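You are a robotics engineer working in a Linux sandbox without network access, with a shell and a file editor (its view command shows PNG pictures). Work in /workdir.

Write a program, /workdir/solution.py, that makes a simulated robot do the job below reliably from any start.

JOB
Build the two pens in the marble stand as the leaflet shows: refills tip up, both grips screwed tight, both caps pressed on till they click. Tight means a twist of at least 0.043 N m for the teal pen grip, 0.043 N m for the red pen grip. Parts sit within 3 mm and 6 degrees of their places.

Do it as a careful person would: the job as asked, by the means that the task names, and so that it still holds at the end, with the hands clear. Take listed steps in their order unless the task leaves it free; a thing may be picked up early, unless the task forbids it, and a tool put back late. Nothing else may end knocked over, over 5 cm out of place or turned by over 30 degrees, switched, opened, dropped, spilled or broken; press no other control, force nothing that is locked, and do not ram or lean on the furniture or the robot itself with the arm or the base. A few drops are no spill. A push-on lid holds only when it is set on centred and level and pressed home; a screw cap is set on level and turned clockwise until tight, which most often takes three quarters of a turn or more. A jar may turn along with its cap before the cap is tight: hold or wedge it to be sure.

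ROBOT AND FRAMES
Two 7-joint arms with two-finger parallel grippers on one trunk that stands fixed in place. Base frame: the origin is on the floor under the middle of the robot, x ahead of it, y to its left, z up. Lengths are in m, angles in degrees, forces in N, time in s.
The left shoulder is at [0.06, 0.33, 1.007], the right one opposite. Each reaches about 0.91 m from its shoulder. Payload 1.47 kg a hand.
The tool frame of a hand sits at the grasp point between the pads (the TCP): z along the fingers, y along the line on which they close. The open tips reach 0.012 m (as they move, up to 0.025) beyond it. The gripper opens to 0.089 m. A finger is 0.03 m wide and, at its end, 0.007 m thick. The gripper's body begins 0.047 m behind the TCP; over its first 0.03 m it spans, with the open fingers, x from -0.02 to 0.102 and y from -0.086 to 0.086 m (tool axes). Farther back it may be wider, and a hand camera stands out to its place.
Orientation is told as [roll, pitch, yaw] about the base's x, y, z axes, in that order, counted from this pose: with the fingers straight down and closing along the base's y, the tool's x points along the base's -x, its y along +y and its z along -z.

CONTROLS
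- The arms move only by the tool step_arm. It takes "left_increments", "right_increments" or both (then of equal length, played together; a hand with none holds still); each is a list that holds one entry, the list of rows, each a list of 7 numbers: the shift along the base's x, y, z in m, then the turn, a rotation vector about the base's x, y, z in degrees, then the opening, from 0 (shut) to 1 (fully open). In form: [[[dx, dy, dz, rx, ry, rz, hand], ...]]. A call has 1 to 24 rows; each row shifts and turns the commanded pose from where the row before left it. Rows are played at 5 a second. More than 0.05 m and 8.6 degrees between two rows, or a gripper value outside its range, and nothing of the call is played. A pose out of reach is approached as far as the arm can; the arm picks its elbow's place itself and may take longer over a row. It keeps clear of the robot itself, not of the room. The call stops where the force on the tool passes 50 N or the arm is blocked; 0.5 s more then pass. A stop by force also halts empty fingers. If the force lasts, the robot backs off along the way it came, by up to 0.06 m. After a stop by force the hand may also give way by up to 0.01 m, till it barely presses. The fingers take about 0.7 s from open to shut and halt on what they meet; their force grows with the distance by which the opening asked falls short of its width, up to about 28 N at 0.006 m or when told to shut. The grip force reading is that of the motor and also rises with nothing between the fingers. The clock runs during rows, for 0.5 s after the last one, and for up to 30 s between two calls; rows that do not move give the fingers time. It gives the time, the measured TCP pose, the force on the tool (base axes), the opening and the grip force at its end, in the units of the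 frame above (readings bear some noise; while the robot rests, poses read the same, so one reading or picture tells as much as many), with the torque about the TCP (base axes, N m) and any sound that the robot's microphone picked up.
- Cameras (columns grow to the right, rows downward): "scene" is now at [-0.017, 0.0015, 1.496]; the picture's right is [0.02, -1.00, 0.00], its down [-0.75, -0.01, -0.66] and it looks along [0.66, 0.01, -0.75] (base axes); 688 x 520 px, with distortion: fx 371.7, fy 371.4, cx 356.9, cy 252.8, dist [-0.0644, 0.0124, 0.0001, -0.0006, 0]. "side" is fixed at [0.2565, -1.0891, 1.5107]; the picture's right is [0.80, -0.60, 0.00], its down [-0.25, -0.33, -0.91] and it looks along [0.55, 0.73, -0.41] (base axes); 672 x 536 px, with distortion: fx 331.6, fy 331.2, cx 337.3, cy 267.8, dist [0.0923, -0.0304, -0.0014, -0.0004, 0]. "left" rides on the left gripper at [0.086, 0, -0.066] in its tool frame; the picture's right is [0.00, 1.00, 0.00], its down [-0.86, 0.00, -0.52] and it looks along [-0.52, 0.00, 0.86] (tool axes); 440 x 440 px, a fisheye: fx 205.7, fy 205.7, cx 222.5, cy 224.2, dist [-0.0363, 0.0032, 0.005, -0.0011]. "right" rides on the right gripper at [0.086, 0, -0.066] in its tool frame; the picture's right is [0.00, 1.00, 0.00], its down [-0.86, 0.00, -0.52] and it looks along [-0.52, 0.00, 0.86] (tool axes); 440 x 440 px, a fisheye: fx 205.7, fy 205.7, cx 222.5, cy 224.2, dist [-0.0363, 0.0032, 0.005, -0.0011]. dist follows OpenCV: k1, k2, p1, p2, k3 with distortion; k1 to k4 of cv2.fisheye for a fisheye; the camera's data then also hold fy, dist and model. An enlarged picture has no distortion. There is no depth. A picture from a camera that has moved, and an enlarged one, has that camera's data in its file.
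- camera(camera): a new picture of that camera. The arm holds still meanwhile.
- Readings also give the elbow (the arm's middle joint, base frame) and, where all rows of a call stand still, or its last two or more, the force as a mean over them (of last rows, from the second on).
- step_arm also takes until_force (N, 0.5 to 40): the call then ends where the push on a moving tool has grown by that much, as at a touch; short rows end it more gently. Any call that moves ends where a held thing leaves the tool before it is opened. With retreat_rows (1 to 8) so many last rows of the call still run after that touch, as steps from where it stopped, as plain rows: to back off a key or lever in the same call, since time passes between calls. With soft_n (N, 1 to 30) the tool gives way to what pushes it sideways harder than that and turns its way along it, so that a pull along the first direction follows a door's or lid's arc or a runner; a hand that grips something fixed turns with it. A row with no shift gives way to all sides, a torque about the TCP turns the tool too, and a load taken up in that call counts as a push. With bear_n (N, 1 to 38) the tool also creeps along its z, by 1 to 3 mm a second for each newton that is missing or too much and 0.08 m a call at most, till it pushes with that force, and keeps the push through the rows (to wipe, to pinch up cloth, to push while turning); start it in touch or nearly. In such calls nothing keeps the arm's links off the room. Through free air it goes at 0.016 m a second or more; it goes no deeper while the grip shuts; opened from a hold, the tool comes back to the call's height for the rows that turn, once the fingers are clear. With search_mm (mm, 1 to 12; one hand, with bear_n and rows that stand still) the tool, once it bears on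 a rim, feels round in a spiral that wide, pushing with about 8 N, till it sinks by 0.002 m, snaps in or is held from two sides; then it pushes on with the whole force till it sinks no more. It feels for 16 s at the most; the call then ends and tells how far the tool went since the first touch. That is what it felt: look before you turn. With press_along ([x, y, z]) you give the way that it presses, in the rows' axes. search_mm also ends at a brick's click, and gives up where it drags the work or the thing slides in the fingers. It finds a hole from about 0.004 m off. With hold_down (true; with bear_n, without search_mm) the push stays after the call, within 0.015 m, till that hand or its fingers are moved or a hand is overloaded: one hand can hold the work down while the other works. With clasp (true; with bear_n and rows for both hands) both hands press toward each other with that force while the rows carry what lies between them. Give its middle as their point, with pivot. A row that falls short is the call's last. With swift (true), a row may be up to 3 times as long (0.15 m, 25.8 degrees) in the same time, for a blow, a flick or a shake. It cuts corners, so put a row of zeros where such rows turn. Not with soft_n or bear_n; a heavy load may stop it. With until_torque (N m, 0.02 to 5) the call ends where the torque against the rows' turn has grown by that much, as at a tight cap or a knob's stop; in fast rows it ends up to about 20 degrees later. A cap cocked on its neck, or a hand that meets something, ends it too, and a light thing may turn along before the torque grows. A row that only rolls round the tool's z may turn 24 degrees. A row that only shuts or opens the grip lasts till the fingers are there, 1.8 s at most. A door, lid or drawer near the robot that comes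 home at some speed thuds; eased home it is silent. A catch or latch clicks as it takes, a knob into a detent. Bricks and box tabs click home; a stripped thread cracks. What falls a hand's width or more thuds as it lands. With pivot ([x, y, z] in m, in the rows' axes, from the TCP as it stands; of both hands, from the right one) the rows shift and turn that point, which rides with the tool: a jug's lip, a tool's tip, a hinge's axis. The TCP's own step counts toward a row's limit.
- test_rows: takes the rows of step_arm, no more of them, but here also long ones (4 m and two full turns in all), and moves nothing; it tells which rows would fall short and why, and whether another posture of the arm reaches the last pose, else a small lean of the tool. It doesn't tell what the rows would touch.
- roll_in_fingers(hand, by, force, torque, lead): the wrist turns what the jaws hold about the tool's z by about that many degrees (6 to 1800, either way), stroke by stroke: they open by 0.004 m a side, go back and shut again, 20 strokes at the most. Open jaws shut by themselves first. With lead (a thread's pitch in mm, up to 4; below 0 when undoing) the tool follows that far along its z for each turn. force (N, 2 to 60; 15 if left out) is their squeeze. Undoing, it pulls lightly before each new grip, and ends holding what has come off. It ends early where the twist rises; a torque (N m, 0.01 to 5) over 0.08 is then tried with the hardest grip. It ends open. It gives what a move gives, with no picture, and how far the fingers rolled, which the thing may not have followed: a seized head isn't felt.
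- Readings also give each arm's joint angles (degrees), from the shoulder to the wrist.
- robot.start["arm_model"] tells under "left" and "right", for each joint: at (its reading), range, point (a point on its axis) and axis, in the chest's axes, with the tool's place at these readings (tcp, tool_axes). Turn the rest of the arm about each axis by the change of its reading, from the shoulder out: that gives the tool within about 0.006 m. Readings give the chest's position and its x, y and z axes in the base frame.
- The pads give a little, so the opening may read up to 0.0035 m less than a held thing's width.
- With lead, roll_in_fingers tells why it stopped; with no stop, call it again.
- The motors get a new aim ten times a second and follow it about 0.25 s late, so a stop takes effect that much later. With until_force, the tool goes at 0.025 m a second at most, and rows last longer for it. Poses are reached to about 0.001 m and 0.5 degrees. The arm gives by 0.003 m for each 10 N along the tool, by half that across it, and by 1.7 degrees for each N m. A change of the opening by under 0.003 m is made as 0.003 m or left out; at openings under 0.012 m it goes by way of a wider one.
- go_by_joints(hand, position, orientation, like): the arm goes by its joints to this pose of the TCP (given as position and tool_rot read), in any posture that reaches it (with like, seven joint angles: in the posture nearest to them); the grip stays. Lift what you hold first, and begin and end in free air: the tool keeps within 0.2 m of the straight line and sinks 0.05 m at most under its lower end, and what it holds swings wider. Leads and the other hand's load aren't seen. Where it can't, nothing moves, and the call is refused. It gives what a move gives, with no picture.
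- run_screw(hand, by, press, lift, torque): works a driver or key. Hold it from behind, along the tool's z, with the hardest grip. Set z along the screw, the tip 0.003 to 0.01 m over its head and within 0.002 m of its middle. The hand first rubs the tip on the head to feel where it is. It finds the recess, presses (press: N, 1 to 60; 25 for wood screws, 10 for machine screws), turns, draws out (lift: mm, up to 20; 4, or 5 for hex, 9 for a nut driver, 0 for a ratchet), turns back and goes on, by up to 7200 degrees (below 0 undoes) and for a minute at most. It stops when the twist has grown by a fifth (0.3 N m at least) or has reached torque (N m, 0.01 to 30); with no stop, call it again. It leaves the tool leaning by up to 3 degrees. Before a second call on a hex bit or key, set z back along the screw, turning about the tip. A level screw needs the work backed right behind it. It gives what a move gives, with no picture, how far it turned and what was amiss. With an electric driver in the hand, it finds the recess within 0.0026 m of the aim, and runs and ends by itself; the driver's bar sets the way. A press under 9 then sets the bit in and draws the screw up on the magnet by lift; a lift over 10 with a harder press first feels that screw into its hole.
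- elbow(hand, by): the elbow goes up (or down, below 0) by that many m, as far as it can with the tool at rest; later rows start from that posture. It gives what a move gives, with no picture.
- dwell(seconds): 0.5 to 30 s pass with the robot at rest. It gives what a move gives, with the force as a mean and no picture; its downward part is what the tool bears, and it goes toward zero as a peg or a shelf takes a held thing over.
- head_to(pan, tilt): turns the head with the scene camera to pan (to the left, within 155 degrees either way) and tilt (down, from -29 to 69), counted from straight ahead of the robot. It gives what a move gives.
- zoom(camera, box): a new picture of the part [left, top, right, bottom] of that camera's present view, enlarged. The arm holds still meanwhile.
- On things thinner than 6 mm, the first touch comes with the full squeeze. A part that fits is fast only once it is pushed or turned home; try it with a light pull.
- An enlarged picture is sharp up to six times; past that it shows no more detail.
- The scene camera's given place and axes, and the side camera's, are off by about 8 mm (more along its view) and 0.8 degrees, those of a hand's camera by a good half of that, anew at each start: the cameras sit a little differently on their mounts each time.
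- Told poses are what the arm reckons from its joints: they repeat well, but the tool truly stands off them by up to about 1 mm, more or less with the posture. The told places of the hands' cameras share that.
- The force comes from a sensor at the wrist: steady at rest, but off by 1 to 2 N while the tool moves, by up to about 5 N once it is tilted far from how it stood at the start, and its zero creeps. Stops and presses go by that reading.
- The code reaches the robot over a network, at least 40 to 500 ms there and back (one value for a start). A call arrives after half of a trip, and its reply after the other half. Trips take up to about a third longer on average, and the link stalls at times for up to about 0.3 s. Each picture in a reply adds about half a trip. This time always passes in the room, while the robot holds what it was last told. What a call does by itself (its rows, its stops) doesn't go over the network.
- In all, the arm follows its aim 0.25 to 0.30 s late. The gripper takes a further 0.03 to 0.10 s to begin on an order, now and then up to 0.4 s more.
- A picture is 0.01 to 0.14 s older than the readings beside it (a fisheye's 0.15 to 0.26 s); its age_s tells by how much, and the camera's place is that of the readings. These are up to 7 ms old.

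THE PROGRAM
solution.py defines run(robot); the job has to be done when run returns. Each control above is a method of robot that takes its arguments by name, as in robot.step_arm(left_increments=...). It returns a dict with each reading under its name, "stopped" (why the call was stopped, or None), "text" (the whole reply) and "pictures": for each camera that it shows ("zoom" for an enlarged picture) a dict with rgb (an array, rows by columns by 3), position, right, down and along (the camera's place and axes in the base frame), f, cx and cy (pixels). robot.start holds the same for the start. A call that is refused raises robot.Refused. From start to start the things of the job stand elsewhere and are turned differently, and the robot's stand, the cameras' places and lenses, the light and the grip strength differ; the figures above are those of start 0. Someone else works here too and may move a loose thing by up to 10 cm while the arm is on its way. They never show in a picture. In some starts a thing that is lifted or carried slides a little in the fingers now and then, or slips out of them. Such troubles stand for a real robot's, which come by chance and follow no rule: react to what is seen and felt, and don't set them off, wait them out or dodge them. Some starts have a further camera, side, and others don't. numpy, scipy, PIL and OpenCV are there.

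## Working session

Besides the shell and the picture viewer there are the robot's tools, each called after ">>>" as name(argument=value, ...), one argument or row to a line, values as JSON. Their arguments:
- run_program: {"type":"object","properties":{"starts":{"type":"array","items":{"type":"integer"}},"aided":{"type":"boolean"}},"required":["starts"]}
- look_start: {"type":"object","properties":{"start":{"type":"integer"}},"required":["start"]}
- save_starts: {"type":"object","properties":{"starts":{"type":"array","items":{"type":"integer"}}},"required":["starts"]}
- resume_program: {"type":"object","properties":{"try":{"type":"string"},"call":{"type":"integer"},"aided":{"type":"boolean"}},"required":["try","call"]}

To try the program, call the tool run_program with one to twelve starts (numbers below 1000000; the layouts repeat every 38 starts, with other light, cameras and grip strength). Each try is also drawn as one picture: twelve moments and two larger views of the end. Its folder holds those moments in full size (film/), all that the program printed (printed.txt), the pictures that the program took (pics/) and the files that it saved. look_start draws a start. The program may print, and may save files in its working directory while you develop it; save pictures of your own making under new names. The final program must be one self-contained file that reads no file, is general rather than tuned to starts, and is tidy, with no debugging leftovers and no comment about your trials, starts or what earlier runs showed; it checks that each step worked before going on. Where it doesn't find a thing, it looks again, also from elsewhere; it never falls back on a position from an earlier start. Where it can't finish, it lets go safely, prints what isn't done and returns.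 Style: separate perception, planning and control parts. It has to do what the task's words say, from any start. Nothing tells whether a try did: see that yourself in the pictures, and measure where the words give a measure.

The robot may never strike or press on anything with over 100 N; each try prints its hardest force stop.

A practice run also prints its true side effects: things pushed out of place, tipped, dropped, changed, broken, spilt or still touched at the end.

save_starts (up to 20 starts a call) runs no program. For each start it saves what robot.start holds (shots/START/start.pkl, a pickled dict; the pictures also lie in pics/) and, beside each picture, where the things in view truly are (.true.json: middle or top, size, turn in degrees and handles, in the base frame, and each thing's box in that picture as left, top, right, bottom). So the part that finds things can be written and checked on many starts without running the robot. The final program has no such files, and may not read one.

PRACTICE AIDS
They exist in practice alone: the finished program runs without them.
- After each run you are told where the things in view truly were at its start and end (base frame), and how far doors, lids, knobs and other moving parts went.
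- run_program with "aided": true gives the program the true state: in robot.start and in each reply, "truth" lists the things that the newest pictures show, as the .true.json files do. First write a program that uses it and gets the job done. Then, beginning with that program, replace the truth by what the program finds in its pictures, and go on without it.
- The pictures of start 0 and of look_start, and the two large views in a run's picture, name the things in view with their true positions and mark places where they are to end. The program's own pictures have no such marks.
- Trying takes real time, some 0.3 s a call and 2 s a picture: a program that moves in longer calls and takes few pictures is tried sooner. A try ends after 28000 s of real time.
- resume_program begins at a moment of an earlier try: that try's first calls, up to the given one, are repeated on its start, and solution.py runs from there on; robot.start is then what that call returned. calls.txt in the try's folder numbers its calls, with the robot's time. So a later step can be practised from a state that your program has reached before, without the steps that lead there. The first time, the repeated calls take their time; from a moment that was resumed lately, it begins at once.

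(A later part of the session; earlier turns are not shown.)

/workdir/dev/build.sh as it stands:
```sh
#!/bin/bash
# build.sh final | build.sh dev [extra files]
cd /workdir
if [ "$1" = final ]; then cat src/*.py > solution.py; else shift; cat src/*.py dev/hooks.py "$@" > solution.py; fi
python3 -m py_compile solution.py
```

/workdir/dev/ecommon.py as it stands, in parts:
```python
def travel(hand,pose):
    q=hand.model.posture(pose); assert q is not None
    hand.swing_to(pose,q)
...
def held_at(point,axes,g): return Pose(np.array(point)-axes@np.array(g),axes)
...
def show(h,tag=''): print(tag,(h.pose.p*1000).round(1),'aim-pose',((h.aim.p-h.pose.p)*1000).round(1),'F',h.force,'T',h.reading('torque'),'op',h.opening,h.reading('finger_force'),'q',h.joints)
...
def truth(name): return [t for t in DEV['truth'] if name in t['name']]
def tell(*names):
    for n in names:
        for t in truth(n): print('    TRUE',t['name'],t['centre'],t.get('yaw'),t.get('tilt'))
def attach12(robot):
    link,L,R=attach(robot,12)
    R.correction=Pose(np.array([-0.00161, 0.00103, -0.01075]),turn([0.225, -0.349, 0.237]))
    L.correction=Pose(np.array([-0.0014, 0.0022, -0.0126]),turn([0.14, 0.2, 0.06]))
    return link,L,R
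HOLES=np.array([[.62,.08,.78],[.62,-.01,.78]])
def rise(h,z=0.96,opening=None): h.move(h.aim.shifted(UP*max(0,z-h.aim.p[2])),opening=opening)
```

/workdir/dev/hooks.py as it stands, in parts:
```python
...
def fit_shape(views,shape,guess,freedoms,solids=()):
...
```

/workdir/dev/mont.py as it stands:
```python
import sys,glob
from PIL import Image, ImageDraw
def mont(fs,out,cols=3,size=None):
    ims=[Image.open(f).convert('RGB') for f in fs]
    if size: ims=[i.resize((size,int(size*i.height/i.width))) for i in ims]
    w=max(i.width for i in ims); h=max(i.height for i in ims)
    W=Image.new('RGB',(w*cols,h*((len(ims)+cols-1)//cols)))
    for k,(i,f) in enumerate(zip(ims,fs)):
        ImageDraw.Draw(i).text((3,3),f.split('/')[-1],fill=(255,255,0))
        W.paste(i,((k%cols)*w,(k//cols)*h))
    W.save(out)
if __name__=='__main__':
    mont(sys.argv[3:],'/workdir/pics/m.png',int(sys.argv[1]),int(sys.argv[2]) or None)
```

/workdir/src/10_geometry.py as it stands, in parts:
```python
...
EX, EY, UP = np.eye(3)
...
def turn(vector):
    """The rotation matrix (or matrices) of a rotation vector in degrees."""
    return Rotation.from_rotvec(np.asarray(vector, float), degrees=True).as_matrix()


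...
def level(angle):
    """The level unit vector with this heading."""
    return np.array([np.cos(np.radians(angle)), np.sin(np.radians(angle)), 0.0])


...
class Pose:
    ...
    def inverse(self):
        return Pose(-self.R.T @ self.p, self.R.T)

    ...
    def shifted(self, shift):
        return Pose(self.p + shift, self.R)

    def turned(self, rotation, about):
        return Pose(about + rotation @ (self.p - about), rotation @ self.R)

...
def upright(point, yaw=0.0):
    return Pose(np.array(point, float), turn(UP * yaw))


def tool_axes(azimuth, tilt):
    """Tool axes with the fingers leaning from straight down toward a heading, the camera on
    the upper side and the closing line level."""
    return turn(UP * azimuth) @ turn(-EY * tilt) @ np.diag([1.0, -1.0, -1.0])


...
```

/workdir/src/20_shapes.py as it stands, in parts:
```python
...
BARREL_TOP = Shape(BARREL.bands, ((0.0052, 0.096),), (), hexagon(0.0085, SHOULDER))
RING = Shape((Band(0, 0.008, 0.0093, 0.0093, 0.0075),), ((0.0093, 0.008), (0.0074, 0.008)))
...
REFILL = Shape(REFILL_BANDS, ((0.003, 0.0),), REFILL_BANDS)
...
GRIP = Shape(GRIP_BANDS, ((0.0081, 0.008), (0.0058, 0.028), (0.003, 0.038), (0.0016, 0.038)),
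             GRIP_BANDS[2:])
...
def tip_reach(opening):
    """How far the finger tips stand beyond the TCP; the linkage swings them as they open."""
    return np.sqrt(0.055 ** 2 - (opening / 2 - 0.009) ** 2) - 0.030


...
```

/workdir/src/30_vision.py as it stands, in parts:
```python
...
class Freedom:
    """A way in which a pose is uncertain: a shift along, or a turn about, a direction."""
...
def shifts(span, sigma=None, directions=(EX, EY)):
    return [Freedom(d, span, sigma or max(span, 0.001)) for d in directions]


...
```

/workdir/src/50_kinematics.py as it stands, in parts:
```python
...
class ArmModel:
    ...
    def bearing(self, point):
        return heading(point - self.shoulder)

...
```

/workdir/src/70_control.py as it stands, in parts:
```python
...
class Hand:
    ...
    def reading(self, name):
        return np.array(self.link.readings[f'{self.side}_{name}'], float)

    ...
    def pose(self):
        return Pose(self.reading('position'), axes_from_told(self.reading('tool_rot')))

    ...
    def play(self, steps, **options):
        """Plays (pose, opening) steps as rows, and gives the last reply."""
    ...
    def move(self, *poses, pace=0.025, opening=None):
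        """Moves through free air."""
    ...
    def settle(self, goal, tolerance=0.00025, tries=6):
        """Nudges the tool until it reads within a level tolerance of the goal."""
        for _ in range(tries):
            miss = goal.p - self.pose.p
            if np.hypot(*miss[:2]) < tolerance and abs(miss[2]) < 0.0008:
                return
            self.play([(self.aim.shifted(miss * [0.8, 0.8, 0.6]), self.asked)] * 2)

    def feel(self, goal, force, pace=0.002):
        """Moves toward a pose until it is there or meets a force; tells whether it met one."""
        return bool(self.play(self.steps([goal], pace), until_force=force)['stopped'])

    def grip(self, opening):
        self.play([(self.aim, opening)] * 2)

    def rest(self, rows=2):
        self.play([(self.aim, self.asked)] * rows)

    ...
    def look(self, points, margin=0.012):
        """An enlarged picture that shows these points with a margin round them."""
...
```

View /workdir/pics/m.png

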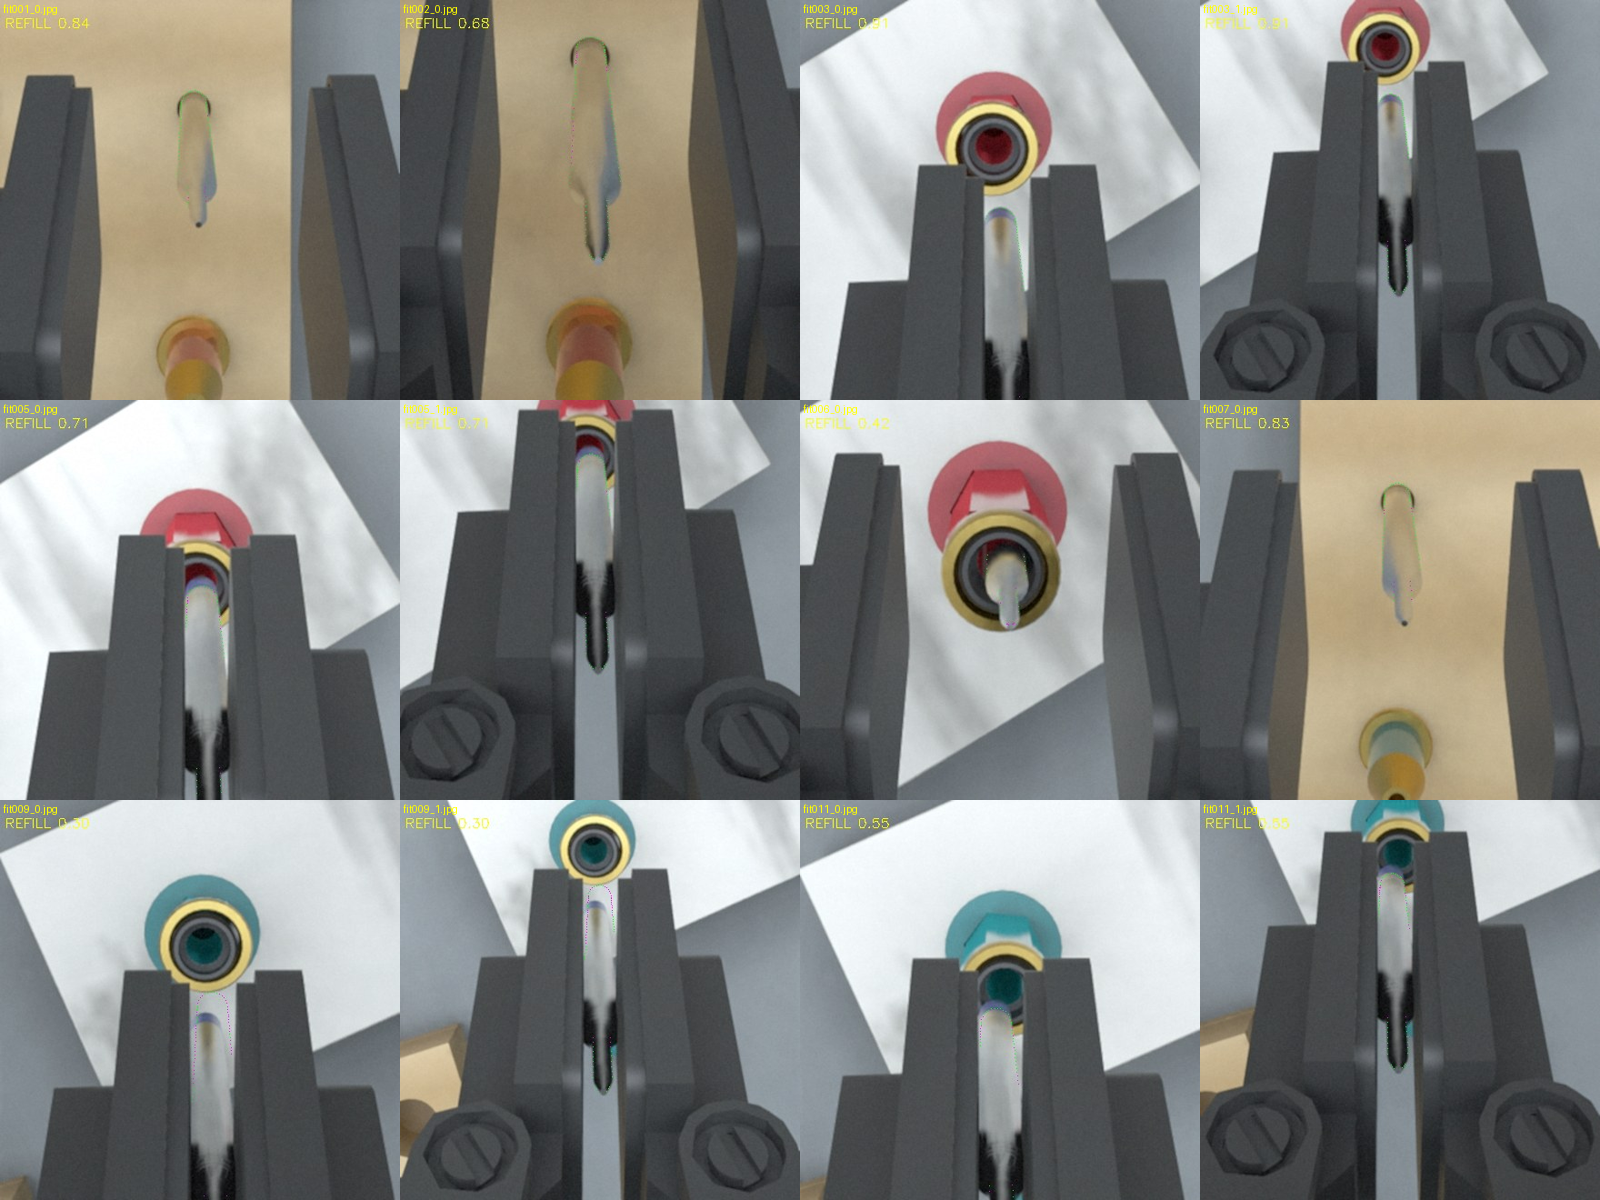

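```bash
cd /workdir && cat > dev/e8.py <<'E'
def run(robot):
    link,L,R=attach12(robot); h=L
    for P,hole,tilt in (([0.448,0.245,0.761],HOLES[0],30),):
        g=upright(P); az=-6
        A=tool_axes(az,tilt); op=0.028
        def at(g,z): return held_at(g.p-level(az)*0.003+UP*z,A,[-0.016,0,tip_reach(0.012)])
        h.grip(op)
        travel(h,at(g,0.17)); h.move(at(g,0.05))
        v=h.look([g.at(0.038),g.at(0.0)],0.016)
        f=fit_shape([v],GRIP,g,shifts(0.005)+[Freedom(UP,0,0.001)])
        g=upright(np.r_[f.pose.p[:2],0.761])
        h.move(at(g,0.011),pace=0.012); h.settle(at(g,0.011),0.0004)
        v=h.look([g.at(0.038),g.at(0.0)],0.016)
        f=fit_shape([v],GRIP,g,shifts(0.002)+[Freedom(UP,0,0.001)])
        h.grip(0); show(h,'shut'); tell('teal pen grip')
        held=h.pose.inverse@g
        h.move(h.aim.shifted(UP*0.02),pace=0.005); show(h,'up')
        rise(h,1.0)
        az2=h.model.bearing(hole)+35; dz=turn(UP*(az2-az))
        barrel=upright(hole-UP*0.032)
        goal=Pose(barrel.at(0.136)-level(az2)*0.020,dz)
        travel(h,(goal@held.inverse).shifted(UP*0.03)); h.move(goal@held.inverse)
        g=h.pose@held
        v=h.look([g.p,g.at(0.038),barrel.at(0.096)],0.016)
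        g=v.tool@held
        f=fit_shape([v],GRIP,g,shifts(0.002)+[Freedom(UP,0,0.0003),Freedom(v.tool.R[:,1],2,2,g.at(0.02))])
        tell('teal pen grip'); print('centre',f.pose.at(0.019))
        f=fit_shape([v],GRIP,g,shifts(0.002)+[Freedom(UP,0,0.0003)])
        held=v.tool.inverse@f.pose
        s=fit_shape([v],RING,upright(barrel.at(0.088)),shifts(0.003)+[Freedom(UP,0,0.0005)],[(GRIP,f.pose)])
        s=fit_shape([v],BARREL_TOP,barrel,shifts(0.003)+[Freedom(UP,0,0.0005)],[(GRIP,f.pose),(RING,s.pose),(REFILL,upright(barrel.at(0.005)))])
        T=Pose(np.r_[s.pose.p[:2],barrel.p[2]+0.134],dz)@held.inverse
        h.move(T,pace=0.01); h.settle(T); show(h,'aligned'); tell('teal pen grip')
        met=h.feel(h.aim.shifted(-UP*0.05),3,pace=0.002); show(h,'feel %s'%met); print('foot',(h.pose@held).p); tell('teal pen grip','refill')
        v=h.look([barrel.at(0.11)],0.024)
        h.rest(4); show(h,'rest')
        axis=(h.aim@held).p
        for k in range(7):
            r=h.play([(h.aim.turned(turn(-UP*5*j),axis).shifted(-UP*0.00005*j),h.asked) for j in (1,2,2,2,2)]); show(h,'turn %d'%(10*k+10)); tell('teal pen grip')
        print(r['text'])
E
dev/build.sh dev dev/ecommon.py dev/e8.py
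```

```text
(no output)
```

>>> resume_program(
  try="010_start12",
  call=216,
  aided=true,
)

```text
start 12: the program crashed; ended at 316 s after 12 calls; force stops 0; side effects: pen teal grip is still touched; picture: runs/011_start12/film.png
truly, at the start (base frame, m): teal pen barrel middle [0.552, 0.181, 0.794], turned -96.0 degrees; brass ring middle [0.594, -0.081, 0.744], turned -162.0 degrees; pen refill middle [0.503, 0.239, 0.809], turned -96.0 degrees; red pen barrel middle [0.558, 0.233, 0.794], turned -96.0 degrees; brass ring middle [0.416, 0.007, 0.744], turned -46.0 degrees; pen refill middle [0.497, 0.187, 0.809], turned -96.0 degrees; teal pen grip middle [0.448, 0.245, 0.78], turned -96.0 degrees; teal pen cap middle [0.532, 0.09, 0.748], turned -57.0 degrees; red pen grip middle [0.443, 0.193, 0.78], turned -96.0 degrees; red pen cap middle [0.534, -0.205, 0.76], turned 62.0 degrees; marble pen stand middle [0.62, 0.035, 0.76], turned -90.0 degrees; peg board middle [0.577, -0.172, 0.752], turned -90.0 degrees; diamond border block middle [0.66, 0.46, 0.752], turned 89.0 degrees; leaflet middle [0.496, 0.73, 0.873], turned 90.0 degrees; barrel rack middle [0.5, 0.213, 0.754], turned -96.0 degrees; letter w block middle [0.729, 0.462, 0.752], turned 87.0 degrees
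truly, at the end (base frame, m): teal pen barrel middle [0.62, 0.08, 0.796], turned -90.0 degrees; brass ring middle [0.62, -0.01, 0.84], turned -133.0 degrees; pen refill middle [0.621, 0.079, 0.816], turned -115.0 degrees; red pen barrel middle [0.62, -0.01, 0.796], turned -90.0 degrees; brass ring middle [0.62, 0.08, 0.84], turned -30.0 degrees; pen refill middle [0.62, -0.011, 0.816], turned -122.0 degrees; teal pen grip middle [0.448, 0.244, 0.98], turned -96.0 degrees; teal pen cap middle [0.532, 0.09, 0.748], turned -57.0 degrees; red pen grip middle [0.443, 0.193, 0.78], turned -96.0 degrees; red pen cap middle [0.534, -0.205, 0.76], turned 62.0 degrees; barrel rack middle [0.5, 0.213, 0.754], turned -96.0 degrees; marble pen stand middle [0.62, 0.035, 0.76], turned -90.0 degrees; peg board middle [0.577, -0.172, 0.752], turned -90.0 degrees; diamond border block middle [0.66, 0.46, 0.752], turned 89.0 degrees; letter w block middle [0.729, 0.384, 0.752], turned 86.0 degrees; letter w block middle [0.729, 0.462, 0.752], turned 87.0 degrees
  fit001 GRIP q0.68 [448.8 244.6 762.7] d [ 0.8 -0.4  1.7] ax [0. 0.] yaw 0.0 [4]
  fit002 GRIP q0.76 [448.8 244.5 762.6] d [-0.  -0.   1.6] ax [0. 0.] yaw 0.0 [8]
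shut [447.4 244.5 801.2] aim-pose [-0.3 -0.6 -0.5] F [0.9 0.  0.7] T [0.   0.17 0.02] op 0.0122 28.0 q [-41.1  11.   68.8 161.1  53.5 -24.1 -37.3]
    TRUE teal pen grip [0.448, 0.244, 0.78] -96.0 0
up [447.3 244.  821.3] aim-pose [-0.2 -0.1 -0.6] F [ 0.9 -0.3  0.2] T [0.03 0.16 0.03] op 0.0122 27.6 q [-57.7  14.8  89.  156.4  75.7 -25.9 -59.4]
Traceback (most recent call last):
  File "solution.py", line 579, in call
    reply = getattr(self.robot, control)(**arguments)
Refused: it found no way there; nothing moved

The above exception was the direct cause of the following exception:

Traceback (most recent call last):
  File "solution.py", line 803, in run
    travel(h,(goal@held.inverse).shifted(UP*0.03)); h.move(goal@held.inverse)
    ~~~~~~^^^^^^^^^^^^^^^^^^^^^^^^^^^^^^^^^^^^^^^^
  File "solution.py", line 747, in travel
    hand.swing_to(pose,q)
    ~~~~~~~~~~~~~^^^^^^^^
  File "solution.py", line 684, in swing_to
    self.link.call('go_by_joints', hand=self.side, position=pose.p.tolist(),
    ~~~~~~~~~~~~~~^^^^^^^^^^^^^^^^^^^^^^^^^^^^^^^^^^^^^^^^^^^^^^^^^^^^^^^^^^
  File "solution.py", line 736, in _call2
    r=_call(self,control,**a); DEV['calls']=DEV.get('calls',0)+1
  File "solution.py", line 581, in call
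    raise Trouble(f'{control} was refused: {refusal}') from refusal
<run_path>.Trouble: go_by_joints was refused: it found no way there; nothing moved
```

```bash
cd /workdir && cat runs/011_start12/printed.txt | cut -c1-170 | head -60; tail -1 runs/011_start12/calls.txt; python3 dev/mont.py 4 400 runs/011_start12/fit*.jpg $(ls runs/011_start12/pics/*.png | tail -1)
```

```text
  fit001 GRIP q0.68 [448.8 244.6 762.7] d [ 0.8 -0.4  1.7] ax [0. 0.] yaw 0.0 [4]
  fit002 GRIP q0.76 [448.8 244.5 762.6] d [-0.  -0.   1.6] ax [0. 0.] yaw 0.0 [8]
shut [447.4 244.5 801.2] aim-pose [-0.3 -0.6 -0.5] F [0.9 0.  0.7] T [0.   0.17 0.02] op 0.0122 28.0 q [-41.1  11.   68.8 161.1  53.5 -24.1 -37.3]
    TRUE teal pen grip [0.448, 0.244, 0.78] -96.0 0
up [447.3 244.  821.3] aim-pose [-0.2 -0.1 -0.6] F [ 0.9 -0.3  0.2] T [0.03 0.16 0.03] op 0.0122 27.6 q [-57.7  14.8  89.  156.4  75.7 -25.9 -59.4]
Traceback (most recent call last):
  File "solution.py", line 579, in call
    reply = getattr(self.robot, control)(**arguments)
Refused: it found no way there; nothing moved

The above exception was the direct cause of the following exception:

Traceback (most recent call last):
  File "solution.py", line 803, in run
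    travel(h,(goal@held.inverse).shifted(UP*0.03)); h.move(goal@held.inverse)
    ~~~~~~^^^^^^^^^^^^^^^^^^^^^^^^^^^^^^^^^^^^^^^^
  File "solution.py", line 747, in travel
    hand.swing_to(pose,q)
    ~~~~~~~~~~~~~^^^^^^^^
  File "solution.py", line 684, in swing_to
    self.link.call('go_by_joints', hand=self.side, position=pose.p.tolist(),
    ~~~~~~~~~~~~~~^^^^^^^^^^^^^^^^^^^^^^^^^^^^^^^^^^^^^^^^^^^^^^^^^^^^^^^^^^
  File "solution.py", line 736, in _call2
    r=_call(self,control,**a); DEV['calls']=DEV.get('calls',0)+1
  File "solution.py", line 581, in call
    raise Trouble(f'{control} was refused: {refusal}') from refusal
<run_path>.Trouble: go_by_joints was refused: it found no way there; nothing moved
227 315.9 s step_arm
```

View /workdir/pics/m.png

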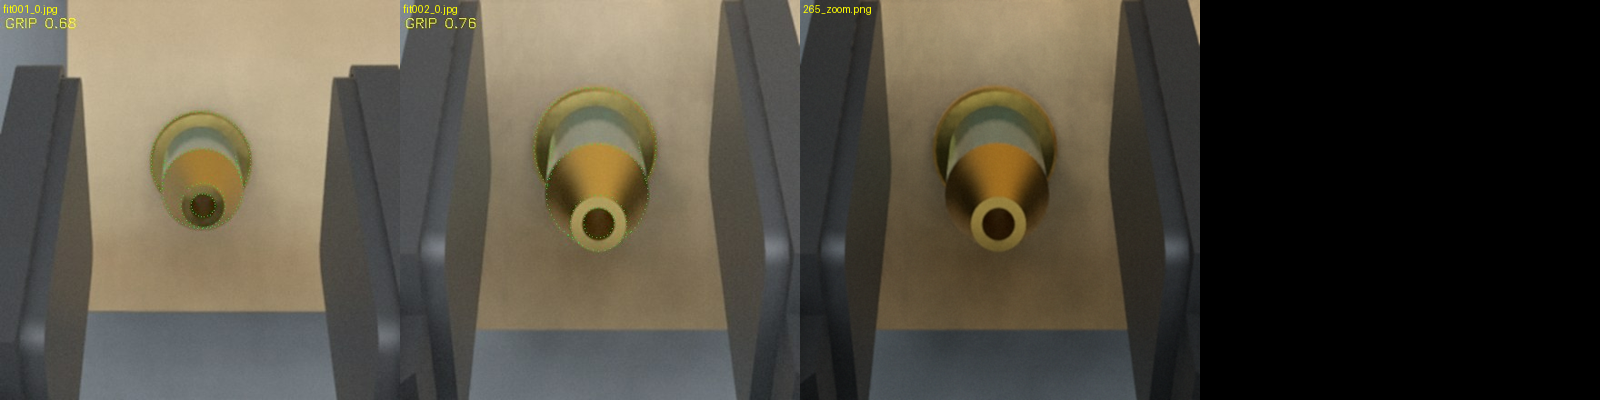

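```bash
cd /workdir && sed -i 's/link,L,R=attach12(robot); h=L/link,L,R=attach12(robot); h=R/; s/g=upright(P); az=-6/g=upright(P); az=50/; s/az2=h.model.bearing(hole)+35/az2=h.model.bearing(hole)+25/' dev/e8.py && dev/build.sh dev dev/ecommon.py dev/e8.py
```

```text
(no output)
```

>>> resume_program(
  try="010_start12",
  call=216,
  aided=true,
)

```text
start 12: the program ran to its end; ended at 348 s after 31 calls; force stops 0; side effects: pen teal grip is still touched; picture: runs/012_start12/film.png
truly, at the start (base frame, m): teal pen barrel middle [0.552, 0.181, 0.794], turned -96.0 degrees; brass ring middle [0.594, -0.081, 0.744], turned -162.0 degrees; pen refill middle [0.503, 0.239, 0.809], turned -96.0 degrees; red pen barrel middle [0.558, 0.233, 0.794], turned -96.0 degrees; brass ring middle [0.416, 0.007, 0.744], turned -46.0 degrees; pen refill middle [0.497, 0.187, 0.809], turned -96.0 degrees; teal pen grip middle [0.448, 0.245, 0.78], turned -96.0 degrees; teal pen cap middle [0.532, 0.09, 0.748], turned -57.0 degrees; red pen grip middle [0.443, 0.193, 0.78], turned -96.0 degrees; red pen cap middle [0.534, -0.205, 0.76], turned 62.0 degrees; marble pen stand middle [0.62, 0.035, 0.76], turned -90.0 degrees; peg board middle [0.577, -0.172, 0.752], turned -90.0 degrees; diamond border block middle [0.66, 0.46, 0.752], turned 89.0 degrees; leaflet middle [0.496, 0.73, 0.873], turned 90.0 degrees; barrel rack middle [0.5, 0.213, 0.754], turned -96.0 degrees; letter w block middle [0.729, 0.462, 0.752], turned 87.0 degrees
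truly, at the end (base frame, m): teal pen barrel middle [0.62, 0.08, 0.796], turned -93.0 degrees; brass ring middle [0.62, -0.01, 0.84], turned -133.0 degrees; pen refill middle [0.621, 0.081, 0.816], turned -118.0 degrees; red pen barrel middle [0.62, -0.01, 0.796], turned -90.0 degrees; brass ring middle [0.621, 0.081, 0.84], turned -35.0 degrees; pen refill middle [0.62, -0.011, 0.816], turned -122.0 degrees; teal pen grip middle [0.621, 0.081, 0.859], turned -153.0 degrees; teal pen cap middle [0.532, 0.09, 0.748], turned -57.0 degrees; red pen grip middle [0.442, 0.193, 0.78], turned -96.0 degrees; red pen cap middle [0.534, -0.205, 0.76], turned 62.0 degrees; marble pen stand middle [0.62, 0.035, 0.76], turned -90.0 degrees; leaflet middle [0.793, 0.002, 0.873], turned -92.0 degrees; barrel rack middle [0.499, 0.213, 0.754], turned -96.0 degrees; peg board middle [0.577, -0.172, 0.752], turned -90.0 degrees; letter w block middle [0.729, 0.384, 0.752], turned 86.0 degrees; letter m block middle [0.802, 0.384, 0.752], turned 87.0 degrees
 -0.011, 0.816] -122.0 0
rest [620.7  80.  880.6] aim-pose [-0.3 -0.1 -0.1] F [ 0.  -0.6  0.4] T [0.   0.02 0.  ] op 0.0115 27.7 q [ 16.5  34.9  20.6  96.2   6.7  24.9 -35.5]
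turn 10 [620.4  79.9 880.5] aim-pose [-0.1  0.1 -0.1] F [ 0.5 -1.1  0.1] T [-0.04 -0.03  0.  ] op 0.0115 27.9 q [ 23.3  33.1  13.5  98.6   4.7  21.  -22.3]
    TRUE teal pen grip [0.621, 0.08, 0.859] -93.0 1
turn 20 [620.2  80.  880.5] aim-pose [-0.   0.1 -0.2] F [ 0.4 -1.5  0.1] T [-0.04 -0.02  0.03] op 0.0115 27.5 q [31.6 32.   4.8 99.7  1.9 19.  -7.9]
    TRUE teal pen grip [0.621, 0.08, 0.859] -103.0 1
turn 30 [620.2  80.  880.3] aim-pose [-0.1  0.3 -0.1] F [ 0.  -2.1  0.3] T [-0.09  0.02  0.02] op 0.0115 27.8 q [40.8 32.  -4.8 99.8 -1.4 18.9  7.5]
    TRUE teal pen grip [0.621, 0.08, 0.859] -113.0 0
turn 40 [620.   80.2 880.2] aim-pose [ 0.   0.2 -0.1] F [ 0.4 -1.8 -0.2] T [-0.01 -0.01  0.04] op 0.0115 27.7 q [ 49.2  33.  -13.6  98.8  -4.3  20.7  22. ]
    TRUE teal pen grip [0.621, 0.08, 0.859] -123.0 0
turn 50 [620.   80.1 880.2] aim-pose [-0.   0.5 -0.2] F [ 0.2 -2.3  0.1] T [-0.14 -0.01  0.02] op 0.0115 27.8 q [ 56.   34.8 -20.8  96.6  -6.   24.3  35.2]
    TRUE teal pen grip [0.621, 0.08, 0.859] -133.0 0
turn 60 [620.2  80.5 880.2] aim-pose [-0.2  0.2 -0.3] F [ 0.3 -2.6  0. ] T [-0.14  0.    0.02] op 0.0115 27.6 q [ 61.2  37.4 -26.3  93.   -6.9  29.9  47. ]
    TRUE teal pen grip [0.621, 0.08, 0.859] -143.0 1
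turn 70 [620.2  81.3 880.3] aim-pose [-0.2 -0.4 -0.5] F [ 0.1 -3.   0.1] T [-0.14  0.01  0.04] op 0.0115 28.2 q [ 64.6  40.8 -30.2  88.   -6.7  37.   57.4]
    TRUE teal pen grip [0.621, 0.081, 0.859] -153.0 1
clock: 347.6
left_position: [0.4199, 0.3797, 1.0301]
left_tool_rot: [-0.1, 20.0, 179.7]
left_contact_force: [1.0, -0.2, 0.6]
left_mean force: [1.07, -0.21, 0.66]
left_torque: [0.03, 0.18, 0.03]
left_opening: 0.024
left_finger_force: 0.1
left_joint angles: [-4.9, -38.5, -3.9, 146.5, 0.6, 52.2, -8.9]
left_elbow: [-0.0809, 0.3221, 1.2691]
right_position: [0.6202, 0.0813, 0.8803]
right_tool_rot: [0.3, 29.5, 171.3]
right_contact_force: [0.1, -3.0, 0.1]
right_mean force: [0.09, -2.88, -0.03]
right_torque: [-0.14, 0.01, 0.04]
right_opening: 0.0115
right_finger_force: 28.2
right_joint angles: [64.6, 40.8, -30.2, 88.0, -6.7, 37.0, 57.4]
right_elbow: [0.1811, -0.137, 1.199]
right joints allow a turn about the tool's z of: [150.0, -260.0]
chest position: [-0.0, 0.0001, 1.0069]
chest axes: [[1.0, 0.0, 0.0], [0.0, 1.0, 0.0001], [0.0, -0.0001, 1.0]]
head pan, tilt: [4.1, 52.8]
```

```bash
cd /workdir && cat runs/012_start12/printed.txt | cut -c1-170 | head -36; tail -1 runs/012_start12/calls.txt; python3 dev/mont.py 4 400 runs/012_start12/fit*.jpg $(ls runs/012_start12/pics/*.png | tail -1)
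```

```text
  fit001 GRIP q0.72 [447.9 245.8 762.2] d [-0.1  0.8  1.2] ax [0. 0.] yaw 0.0 [4]
  fit002 GRIP q0.63 [448.1 245.7 761.6] d [ 0.2 -0.1  0.6] ax [0. 0.] yaw 0.0 [8]
shut [446.7 244.5 801.5] aim-pose [ 1.1 -0.6  0.1] F [ 0.4 -0.6  0. ] T [0.05 0.05 0.03] op 0.0115 28.0 q [ 59.8  40.3  -4.2 100.9  -4.8   9.3  11.9]
    TRUE teal pen grip [0.447, 0.245, 0.78] -95.0 1
up [446.6 244.6 821.8] aim-pose [ 1.2 -0.7 -0.2] F [ 0.  -0.3 -0.2] T [0.03 0.02 0.  ] op 0.0115 28.0 q [ 59.7  37.9  -3.9 101.   -4.8  11.6  11.7]
  fit003 GRIP q0.73 [609.9  62.7 884.9] d [-0.2 -0.2  0. ] ax [-0.5 -0.9] yaw 11.3 [14]
    TRUE teal pen grip [0.61, 0.062, 0.904] -83.0 1
centre [0.60979441 0.06242618 0.90391242]
  fit004 GRIP q0.66 [609.7  62.2 884.9] d [-0.4 -0.7  0. ] ax [-0.  -0.1] yaw 11.3 [14]
  fit005 RING q1.00 [619.8  80.9 836.1] d [-0.2  0.9  0.1] ax [0. 0.] yaw 0.0 [14]
  fit006 BARREL_TOP q0.74 [620.3  80.9 748. ] d [0.3 0.9 0. ] ax [0. 0.] yaw 0.0 [14]
aligned [620.7  80.3 923. ] aim-pose [-0.3 -0.4 -0.6] F [-0.1 -0.5  0. ] T [ 0.03  0.02 -0.01] op 0.0115 27.4 q [ 16.4  31.3  20.7  94.3   7.   30.2 -34.4]
    TRUE teal pen grip [0.621, 0.081, 0.902] -83.0 1
   call 22 step_arm {'until_force': 3} [0.6207, 0.08, 0.8806] F [0.1, -0.5, 0.5] T [-0.01, 0.01, 0.0] op 0.0115 28.0 {'stopped': 'stopped in row 24 (right hand): the forc
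feel True [620.7  80.  880.6] aim-pose [-0.3 -0.1 -0.1] F [ 0.1 -0.5  0.5] T [-0.01  0.01  0.  ] op 0.0115 28.0 q [ 16.5  34.9  20.6  96.2   6.7  24.9 -35.5]
foot [0.62112629 0.08056136 0.84011133]
    TRUE teal pen grip [0.621, 0.08, 0.859] -83.0 1
    TRUE pen refill [0.621, 0.08, 0.816] -116.0 1
    TRUE pen refill [0.62, -0.011, 0.816] -122.0 0
rest [620.7  80.  880.6] aim-pose [-0.3 -0.1 -0.1] F [ 0.  -0.6  0.4] T [0.   0.02 0.  ] op 0.0115 27.7 q [ 16.5  34.9  20.6  96.2   6.7  24.9 -35.5]
turn 10 [620.4  79.9 880.5] aim-pose [-0.1  0.1 -0.1] F [ 0.5 -1.1  0.1] T [-0.04 -0.03  0.  ] op 0.0115 27.9 q [ 23.3  33.1  13.5  98.6   4.7  21.  -22.3]
    TRUE teal pen grip [0.621, 0.08, 0.859] -93.0 1
turn 20 [620.2  80.  880.5] aim-pose [-0.   0.1 -0.2] F [ 0.4 -1.5  0.1] T [-0.04 -0.02  0.03] op 0.0115 27.5 q [31.6 32.   4.8 99.7  1.9 19.  -7.9]
    TRUE teal pen grip [0.621, 0.08, 0.859] -103.0 1
turn 30 [620.2  80.  880.3] aim-pose [-0.1  0.3 -0.1] F [ 0.  -2.1  0.3] T [-0.09  0.02  0.02] op 0.0115 27.8 q [40.8 32.  -4.8 99.8 -1.4 18.9  7.5]
    TRUE teal pen grip [0.621, 0.08, 0.859] -113.0 0
turn 40 [620.   80.2 880.2] aim-pose [ 0.   0.2 -0.1] F [ 0.4 -1.8 -0.2] T [-0.01 -0.01  0.04] op 0.0115 27.7 q [ 49.2  33.  -13.6  98.8  -4.3  20.7  22. ]
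    TRUE teal pen grip [0.621, 0.08, 0.859] -123.0 0
turn 50 [620.   80.1 880.2] aim-pose [-0.   0.5 -0.2] F [ 0.2 -2.3  0.1] T [-0.14 -0.01  0.02] op 0.0115 27.8 q [ 56.   34.8 -20.8  96.6  -6.   24.3  35.2]
    TRUE teal pen grip [0.621, 0.08, 0.859] -133.0 0
turn 60 [620.2  80.5 880.2] aim-pose [-0.2  0.2 -0.3] F [ 0.3 -2.6  0. ] T [-0.14  0.    0.02] op 0.0115 27.6 q [ 61.2  37.4 -26.3  93.   -6.9  29.9  47. ]
    TRUE teal pen grip [0.621, 0.08, 0.859] -143.0 1
turn 70 [620.2  81.3 880.3] aim-pose [-0.2 -0.4 -0.5] F [ 0.1 -3.   0.1] T [-0.14  0.01  0.04] op 0.0115 28.2 q [ 64.6  40.8 -30.2  88.   -6.7  37.   57.4]
    TRUE teal pen grip [0.621, 0.081, 0.859] -153.0 1
clock: 347.6
left_position: [0.4199, 0.3797, 1.0301]
247 347.6 s step_arm
```

View /workdir/pics/m.png

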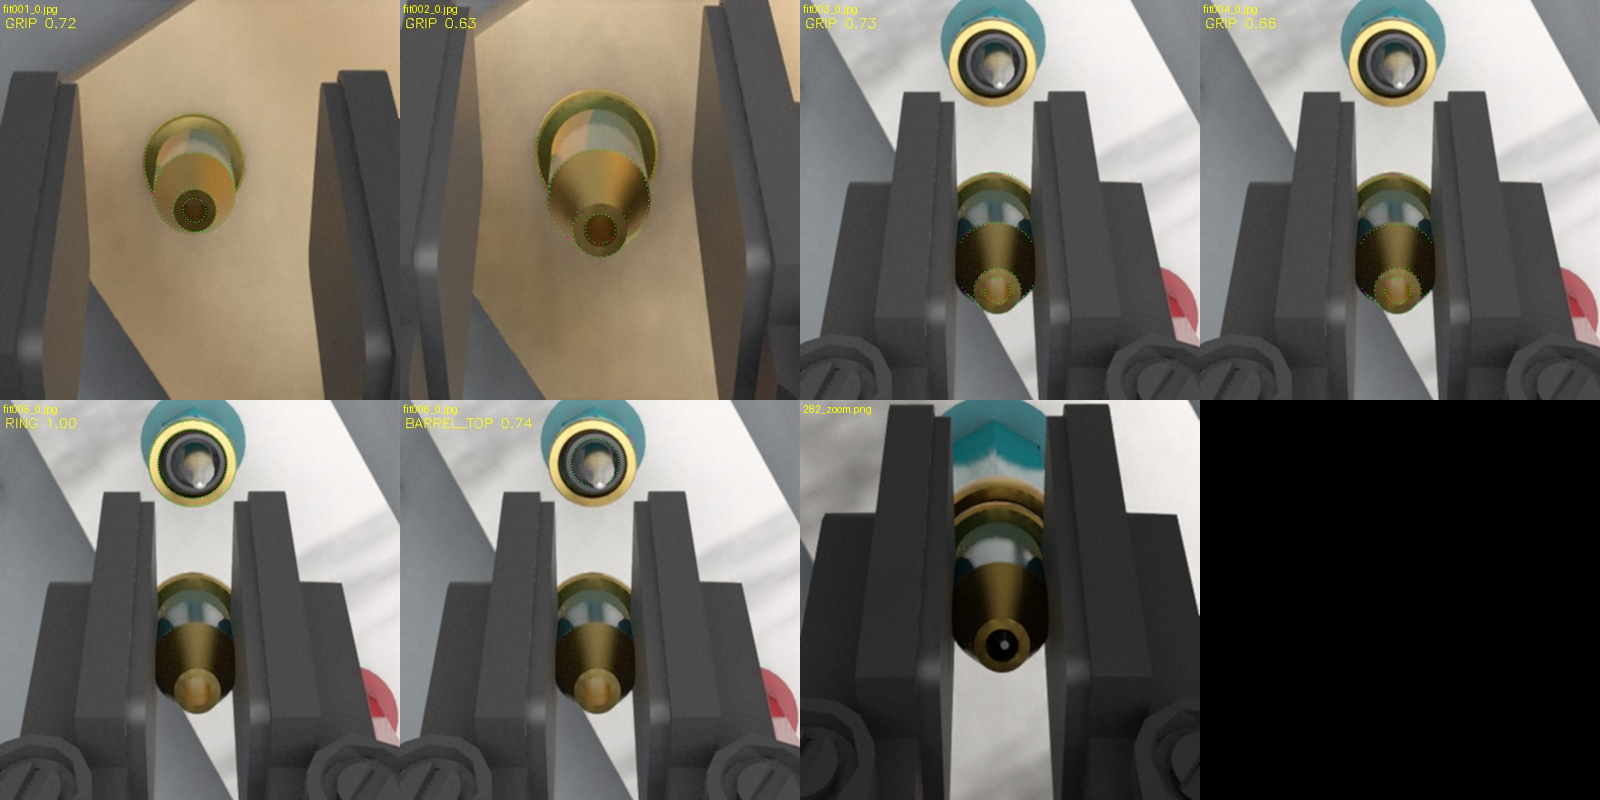

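```bash
cd /workdir && cat > dev/e9.py <<'E'
def run(robot):
    link,L,R=attach12(robot); h=R
    axis=np.array([0.6203,0.0808,0.88]); h.asked=0
    total=70
    for s in range(9):
        h.grip(0.022); show(h,'open'); tell('teal pen grip')
        z=h.aim.p[2]
        az=h.model.bearing(axis)+30
        T=held_at(axis-level(az)*0.003,tool_axes(az,30),[-0.016,0,tip_reach(0.012)]); T=Pose(np.r_[T.p[:2],z],T.R)
        h.move(T); h.settle(T); show(h,'back')
        h.grip(0); show(h,'shut')
        for k in range(6):
            r=h.play([(h.aim.turned(turn(-UP*5*j),axis).shifted(-UP*0.00003*j),h.asked) for j in (1,2,2,2,2)]); total+=10
            t=truth('teal pen grip')[0]; b=truth('teal pen barrel')[0]
            print('turn',total,'z %.1f'%(h.pose.p[2]*1000),'F',h.force,'T',h.reading('torque'),t['centre'],t['yaw'],b['centre'],b['yaw'],r.get('sound'))
E
dev/build.sh dev dev/ecommon.py dev/e9.py
```

```text
(no output)
```

>>> resume_program(
  try="012_start12",
  call=247,
  aided=true,
)

```text
start 12: the program ran to its end; ended at 532 s after 125 calls; force stops 0; side effects: pen red band is still touched; picture: runs/013_start12/film.png
truly, at the start (base frame, m): teal pen barrel middle [0.552, 0.181, 0.794], turned -96.0 degrees; brass ring middle [0.594, -0.081, 0.744], turned -162.0 degrees; pen refill middle [0.503, 0.239, 0.809], turned -96.0 degrees; red pen barrel middle [0.558, 0.233, 0.794], turned -96.0 degrees; brass ring middle [0.416, 0.007, 0.744], turned -46.0 degrees; pen refill middle [0.497, 0.187, 0.809], turned -96.0 degrees; teal pen grip middle [0.448, 0.245, 0.78], turned -96.0 degrees; teal pen cap middle [0.532, 0.09, 0.748], turned -57.0 degrees; red pen grip middle [0.443, 0.193, 0.78], turned -96.0 degrees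; red pen cap middle [0.534, -0.205, 0.76], turned 62.0 degrees; marble pen stand middle [0.62, 0.035, 0.76], turned -90.0 degrees; peg board middle [0.577, -0.172, 0.752], turned -90.0 degrees; diamond border block middle [0.66, 0.46, 0.752], turned 89.0 degrees; leaflet middle [0.496, 0.73, 0.873], turned 90.0 degrees; barrel rack middle [0.5, 0.213, 0.754], turned -96.0 degrees; letter w block middle [0.729, 0.462, 0.752], turned 87.0 degrees
truly, at the end (base frame, m): teal pen barrel middle [0.62, 0.08, 0.796], turned -92.0 degrees; brass ring middle [0.62, -0.01, 0.84], turned -133.0 degrees; red pen barrel middle [0.62, -0.01, 0.796], turned -90.0 degrees; brass ring middle [0.621, 0.08, 0.84], turned 178.0 degrees; pen refill middle [0.62, -0.011, 0.816], turned -122.0 degrees; teal pen grip middle [0.62, 0.08, 0.858], turned 156.0 degrees; teal pen cap middle [0.532, 0.09, 0.748], turned -57.0 degrees; red pen grip middle [0.442, 0.193, 0.78], turned -96.0 degrees; red pen cap middle [0.534, -0.205, 0.76], turned 62.0 degrees; marble pen stand middle [0.62, 0.035, 0.76], turned -90.0 degrees; leaflet middle [0.793, 0.002, 0.873], turned -92.0 degrees; barrel rack middle [0.499, 0.213, 0.754], turned -96.0 degrees; peg board middle [0.577, -0.172, 0.752], turned -90.0 degrees; letter w block middle [0.729, 0.384, 0.752], turned 86.0 degrees; letter m block middle [0.802, 0.384, 0.752], turned 87.0 degrees; diamond border block middle [0.66, 0.46, 0.752], turned 89.0 degrees
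0.62, 0.08, 0.796] -95.0 None
turn 490 z 872.8 F [ 0.5 -2.2 -0.1] T [0.03 0.   0.07] [0.62, 0.081, 0.858] 154.0 [0.62, 0.08, 0.796] -94.0 None
open [619.8  81.  872.7] aim-pose [-0.1  1.  -3.2] F [ 0.1 -0.8 -0.3] T [ 0.09 -0.01  0.04] op 0.0221 0.1 q [ 59.8  36.7 -24.8  96.1  -5.   24.7  40.5]
    TRUE teal pen grip [0.62, 0.08, 0.858] 154.0 0
back [619.1  80.  869.2] aim-pose [-0.4  0.9 -2.7] F [-0.2 -0.5  0.1] T [0.04 0.01 0.  ] op 0.0221 0.1 q [ 11.8  37.4  25.8  95.8   5.9  25.2 -41.5]
shut [619.1  80.  869. ] aim-pose [-0.4  0.9 -2.5] F [-0.1 -0.7  0.2] T [0.05 0.02 0.01] op 0.0189 27.5 q [ 11.8  37.4  25.8  95.9   5.9  25.1 -41.5]
turn 500 z 869.7 F [-0.1 -0.8  0.2] T [0.09 0.01 0.02] [0.619, 0.081, 0.858] 156.0 [0.62, 0.08, 0.796] -92.0 None
turn 510 z 869.7 F [-0.1 -1.   0.1] T [0.1  0.02 0.04] [0.62, 0.08, 0.858] 156.0 [0.62, 0.08, 0.796] -92.0 None
turn 520 z 869.8 F [ 0.1 -0.8  0.3] T [0.07 0.05 0.04] [0.62, 0.08, 0.858] 156.0 [0.62, 0.08, 0.796] -92.0 None
turn 530 z 869.5 F [-0.1 -0.8 -0.1] T [0.1  0.   0.03] [0.62, 0.081, 0.858] 156.0 [0.62, 0.08, 0.796] -92.0 None
turn 540 z 869.6 F [ 0.  -0.9 -0.1] T [0.11 0.01 0.05] [0.621, 0.081, 0.858] 156.0 [0.62, 0.08, 0.796] -92.0 None
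turn 550 z 869.9 F [ 0.1 -1.  -0.1] T [0.12 0.   0.06] [0.62, 0.08, 0.858] 156.0 [0.62, 0.08, 0.796] -92.0 None
open [619.6  80.7 869.9] aim-pose [-0.   1.5 -3.8] F [ 0.  -0.9 -0.2] T [ 0.11 -0.02  0.05] op 0.0221 0.1 q [ 59.9  37.1 -25.   96.   -5.6  24.5  41.3]
    TRUE teal pen grip [0.62, 0.08, 0.858] 156.0 0
back [620.5  79.2 866.1] aim-pose [-0.7  0.9 -3. ] F [-0.1 -0.4  0.2] T [0.03 0.02 0.  ] op 0.0221 0.1 q [ 12.4  37.6  25.   95.6   7.2  25.2 -42.9]
shut [620.4  79.2 866.1] aim-pose [-0.6  0.9 -3. ] F [-0.1 -0.4  0.3] T [0.02 0.02 0.  ] op 0.0189 27.9 q [ 12.4  37.6  25.   95.6   7.2  25.2 -42.9]
turn 560 z 866.2 F [-0.1 -0.7  0.3] T [0.06 0.03 0.02] [0.62, 0.08, 0.858] 156.0 [0.62, 0.08, 0.796] -92.0 None
turn 570 z 866.4 F [-0.1 -0.7  0.2] T [0.07 0.03 0.02] [0.62, 0.08, 0.858] 155.0 [0.62, 0.08, 0.796] -92.0 None
turn 580 z 866.7 F [-0.1 -0.8  0.1] T [0.09 0.01 0.03] [0.62, 0.08, 0.858] 156.0 [0.62, 0.08, 0.796] -92.0 None
turn 590 z 866.5 F [ 0.  -0.9 -0.2] T [0.11 0.   0.05] [0.62, 0.08, 0.858] 156.0 [0.62, 0.08, 0.796] -92.0 None
turn 600 z 866.7 F [ 0.1 -1.  -0.2] T [0.12 0.01 0.06] [0.621, 0.08, 0.858] 156.0 [0.62, 0.08, 0.796] -92.0 None
turn 610 z 866.4 F [ 0.  -0.9 -0.2] T [ 0.11 -0.01  0.05] [0.62, 0.08, 0.858] 156.0 [0.62, 0.08, 0.796] -92.0 None
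```

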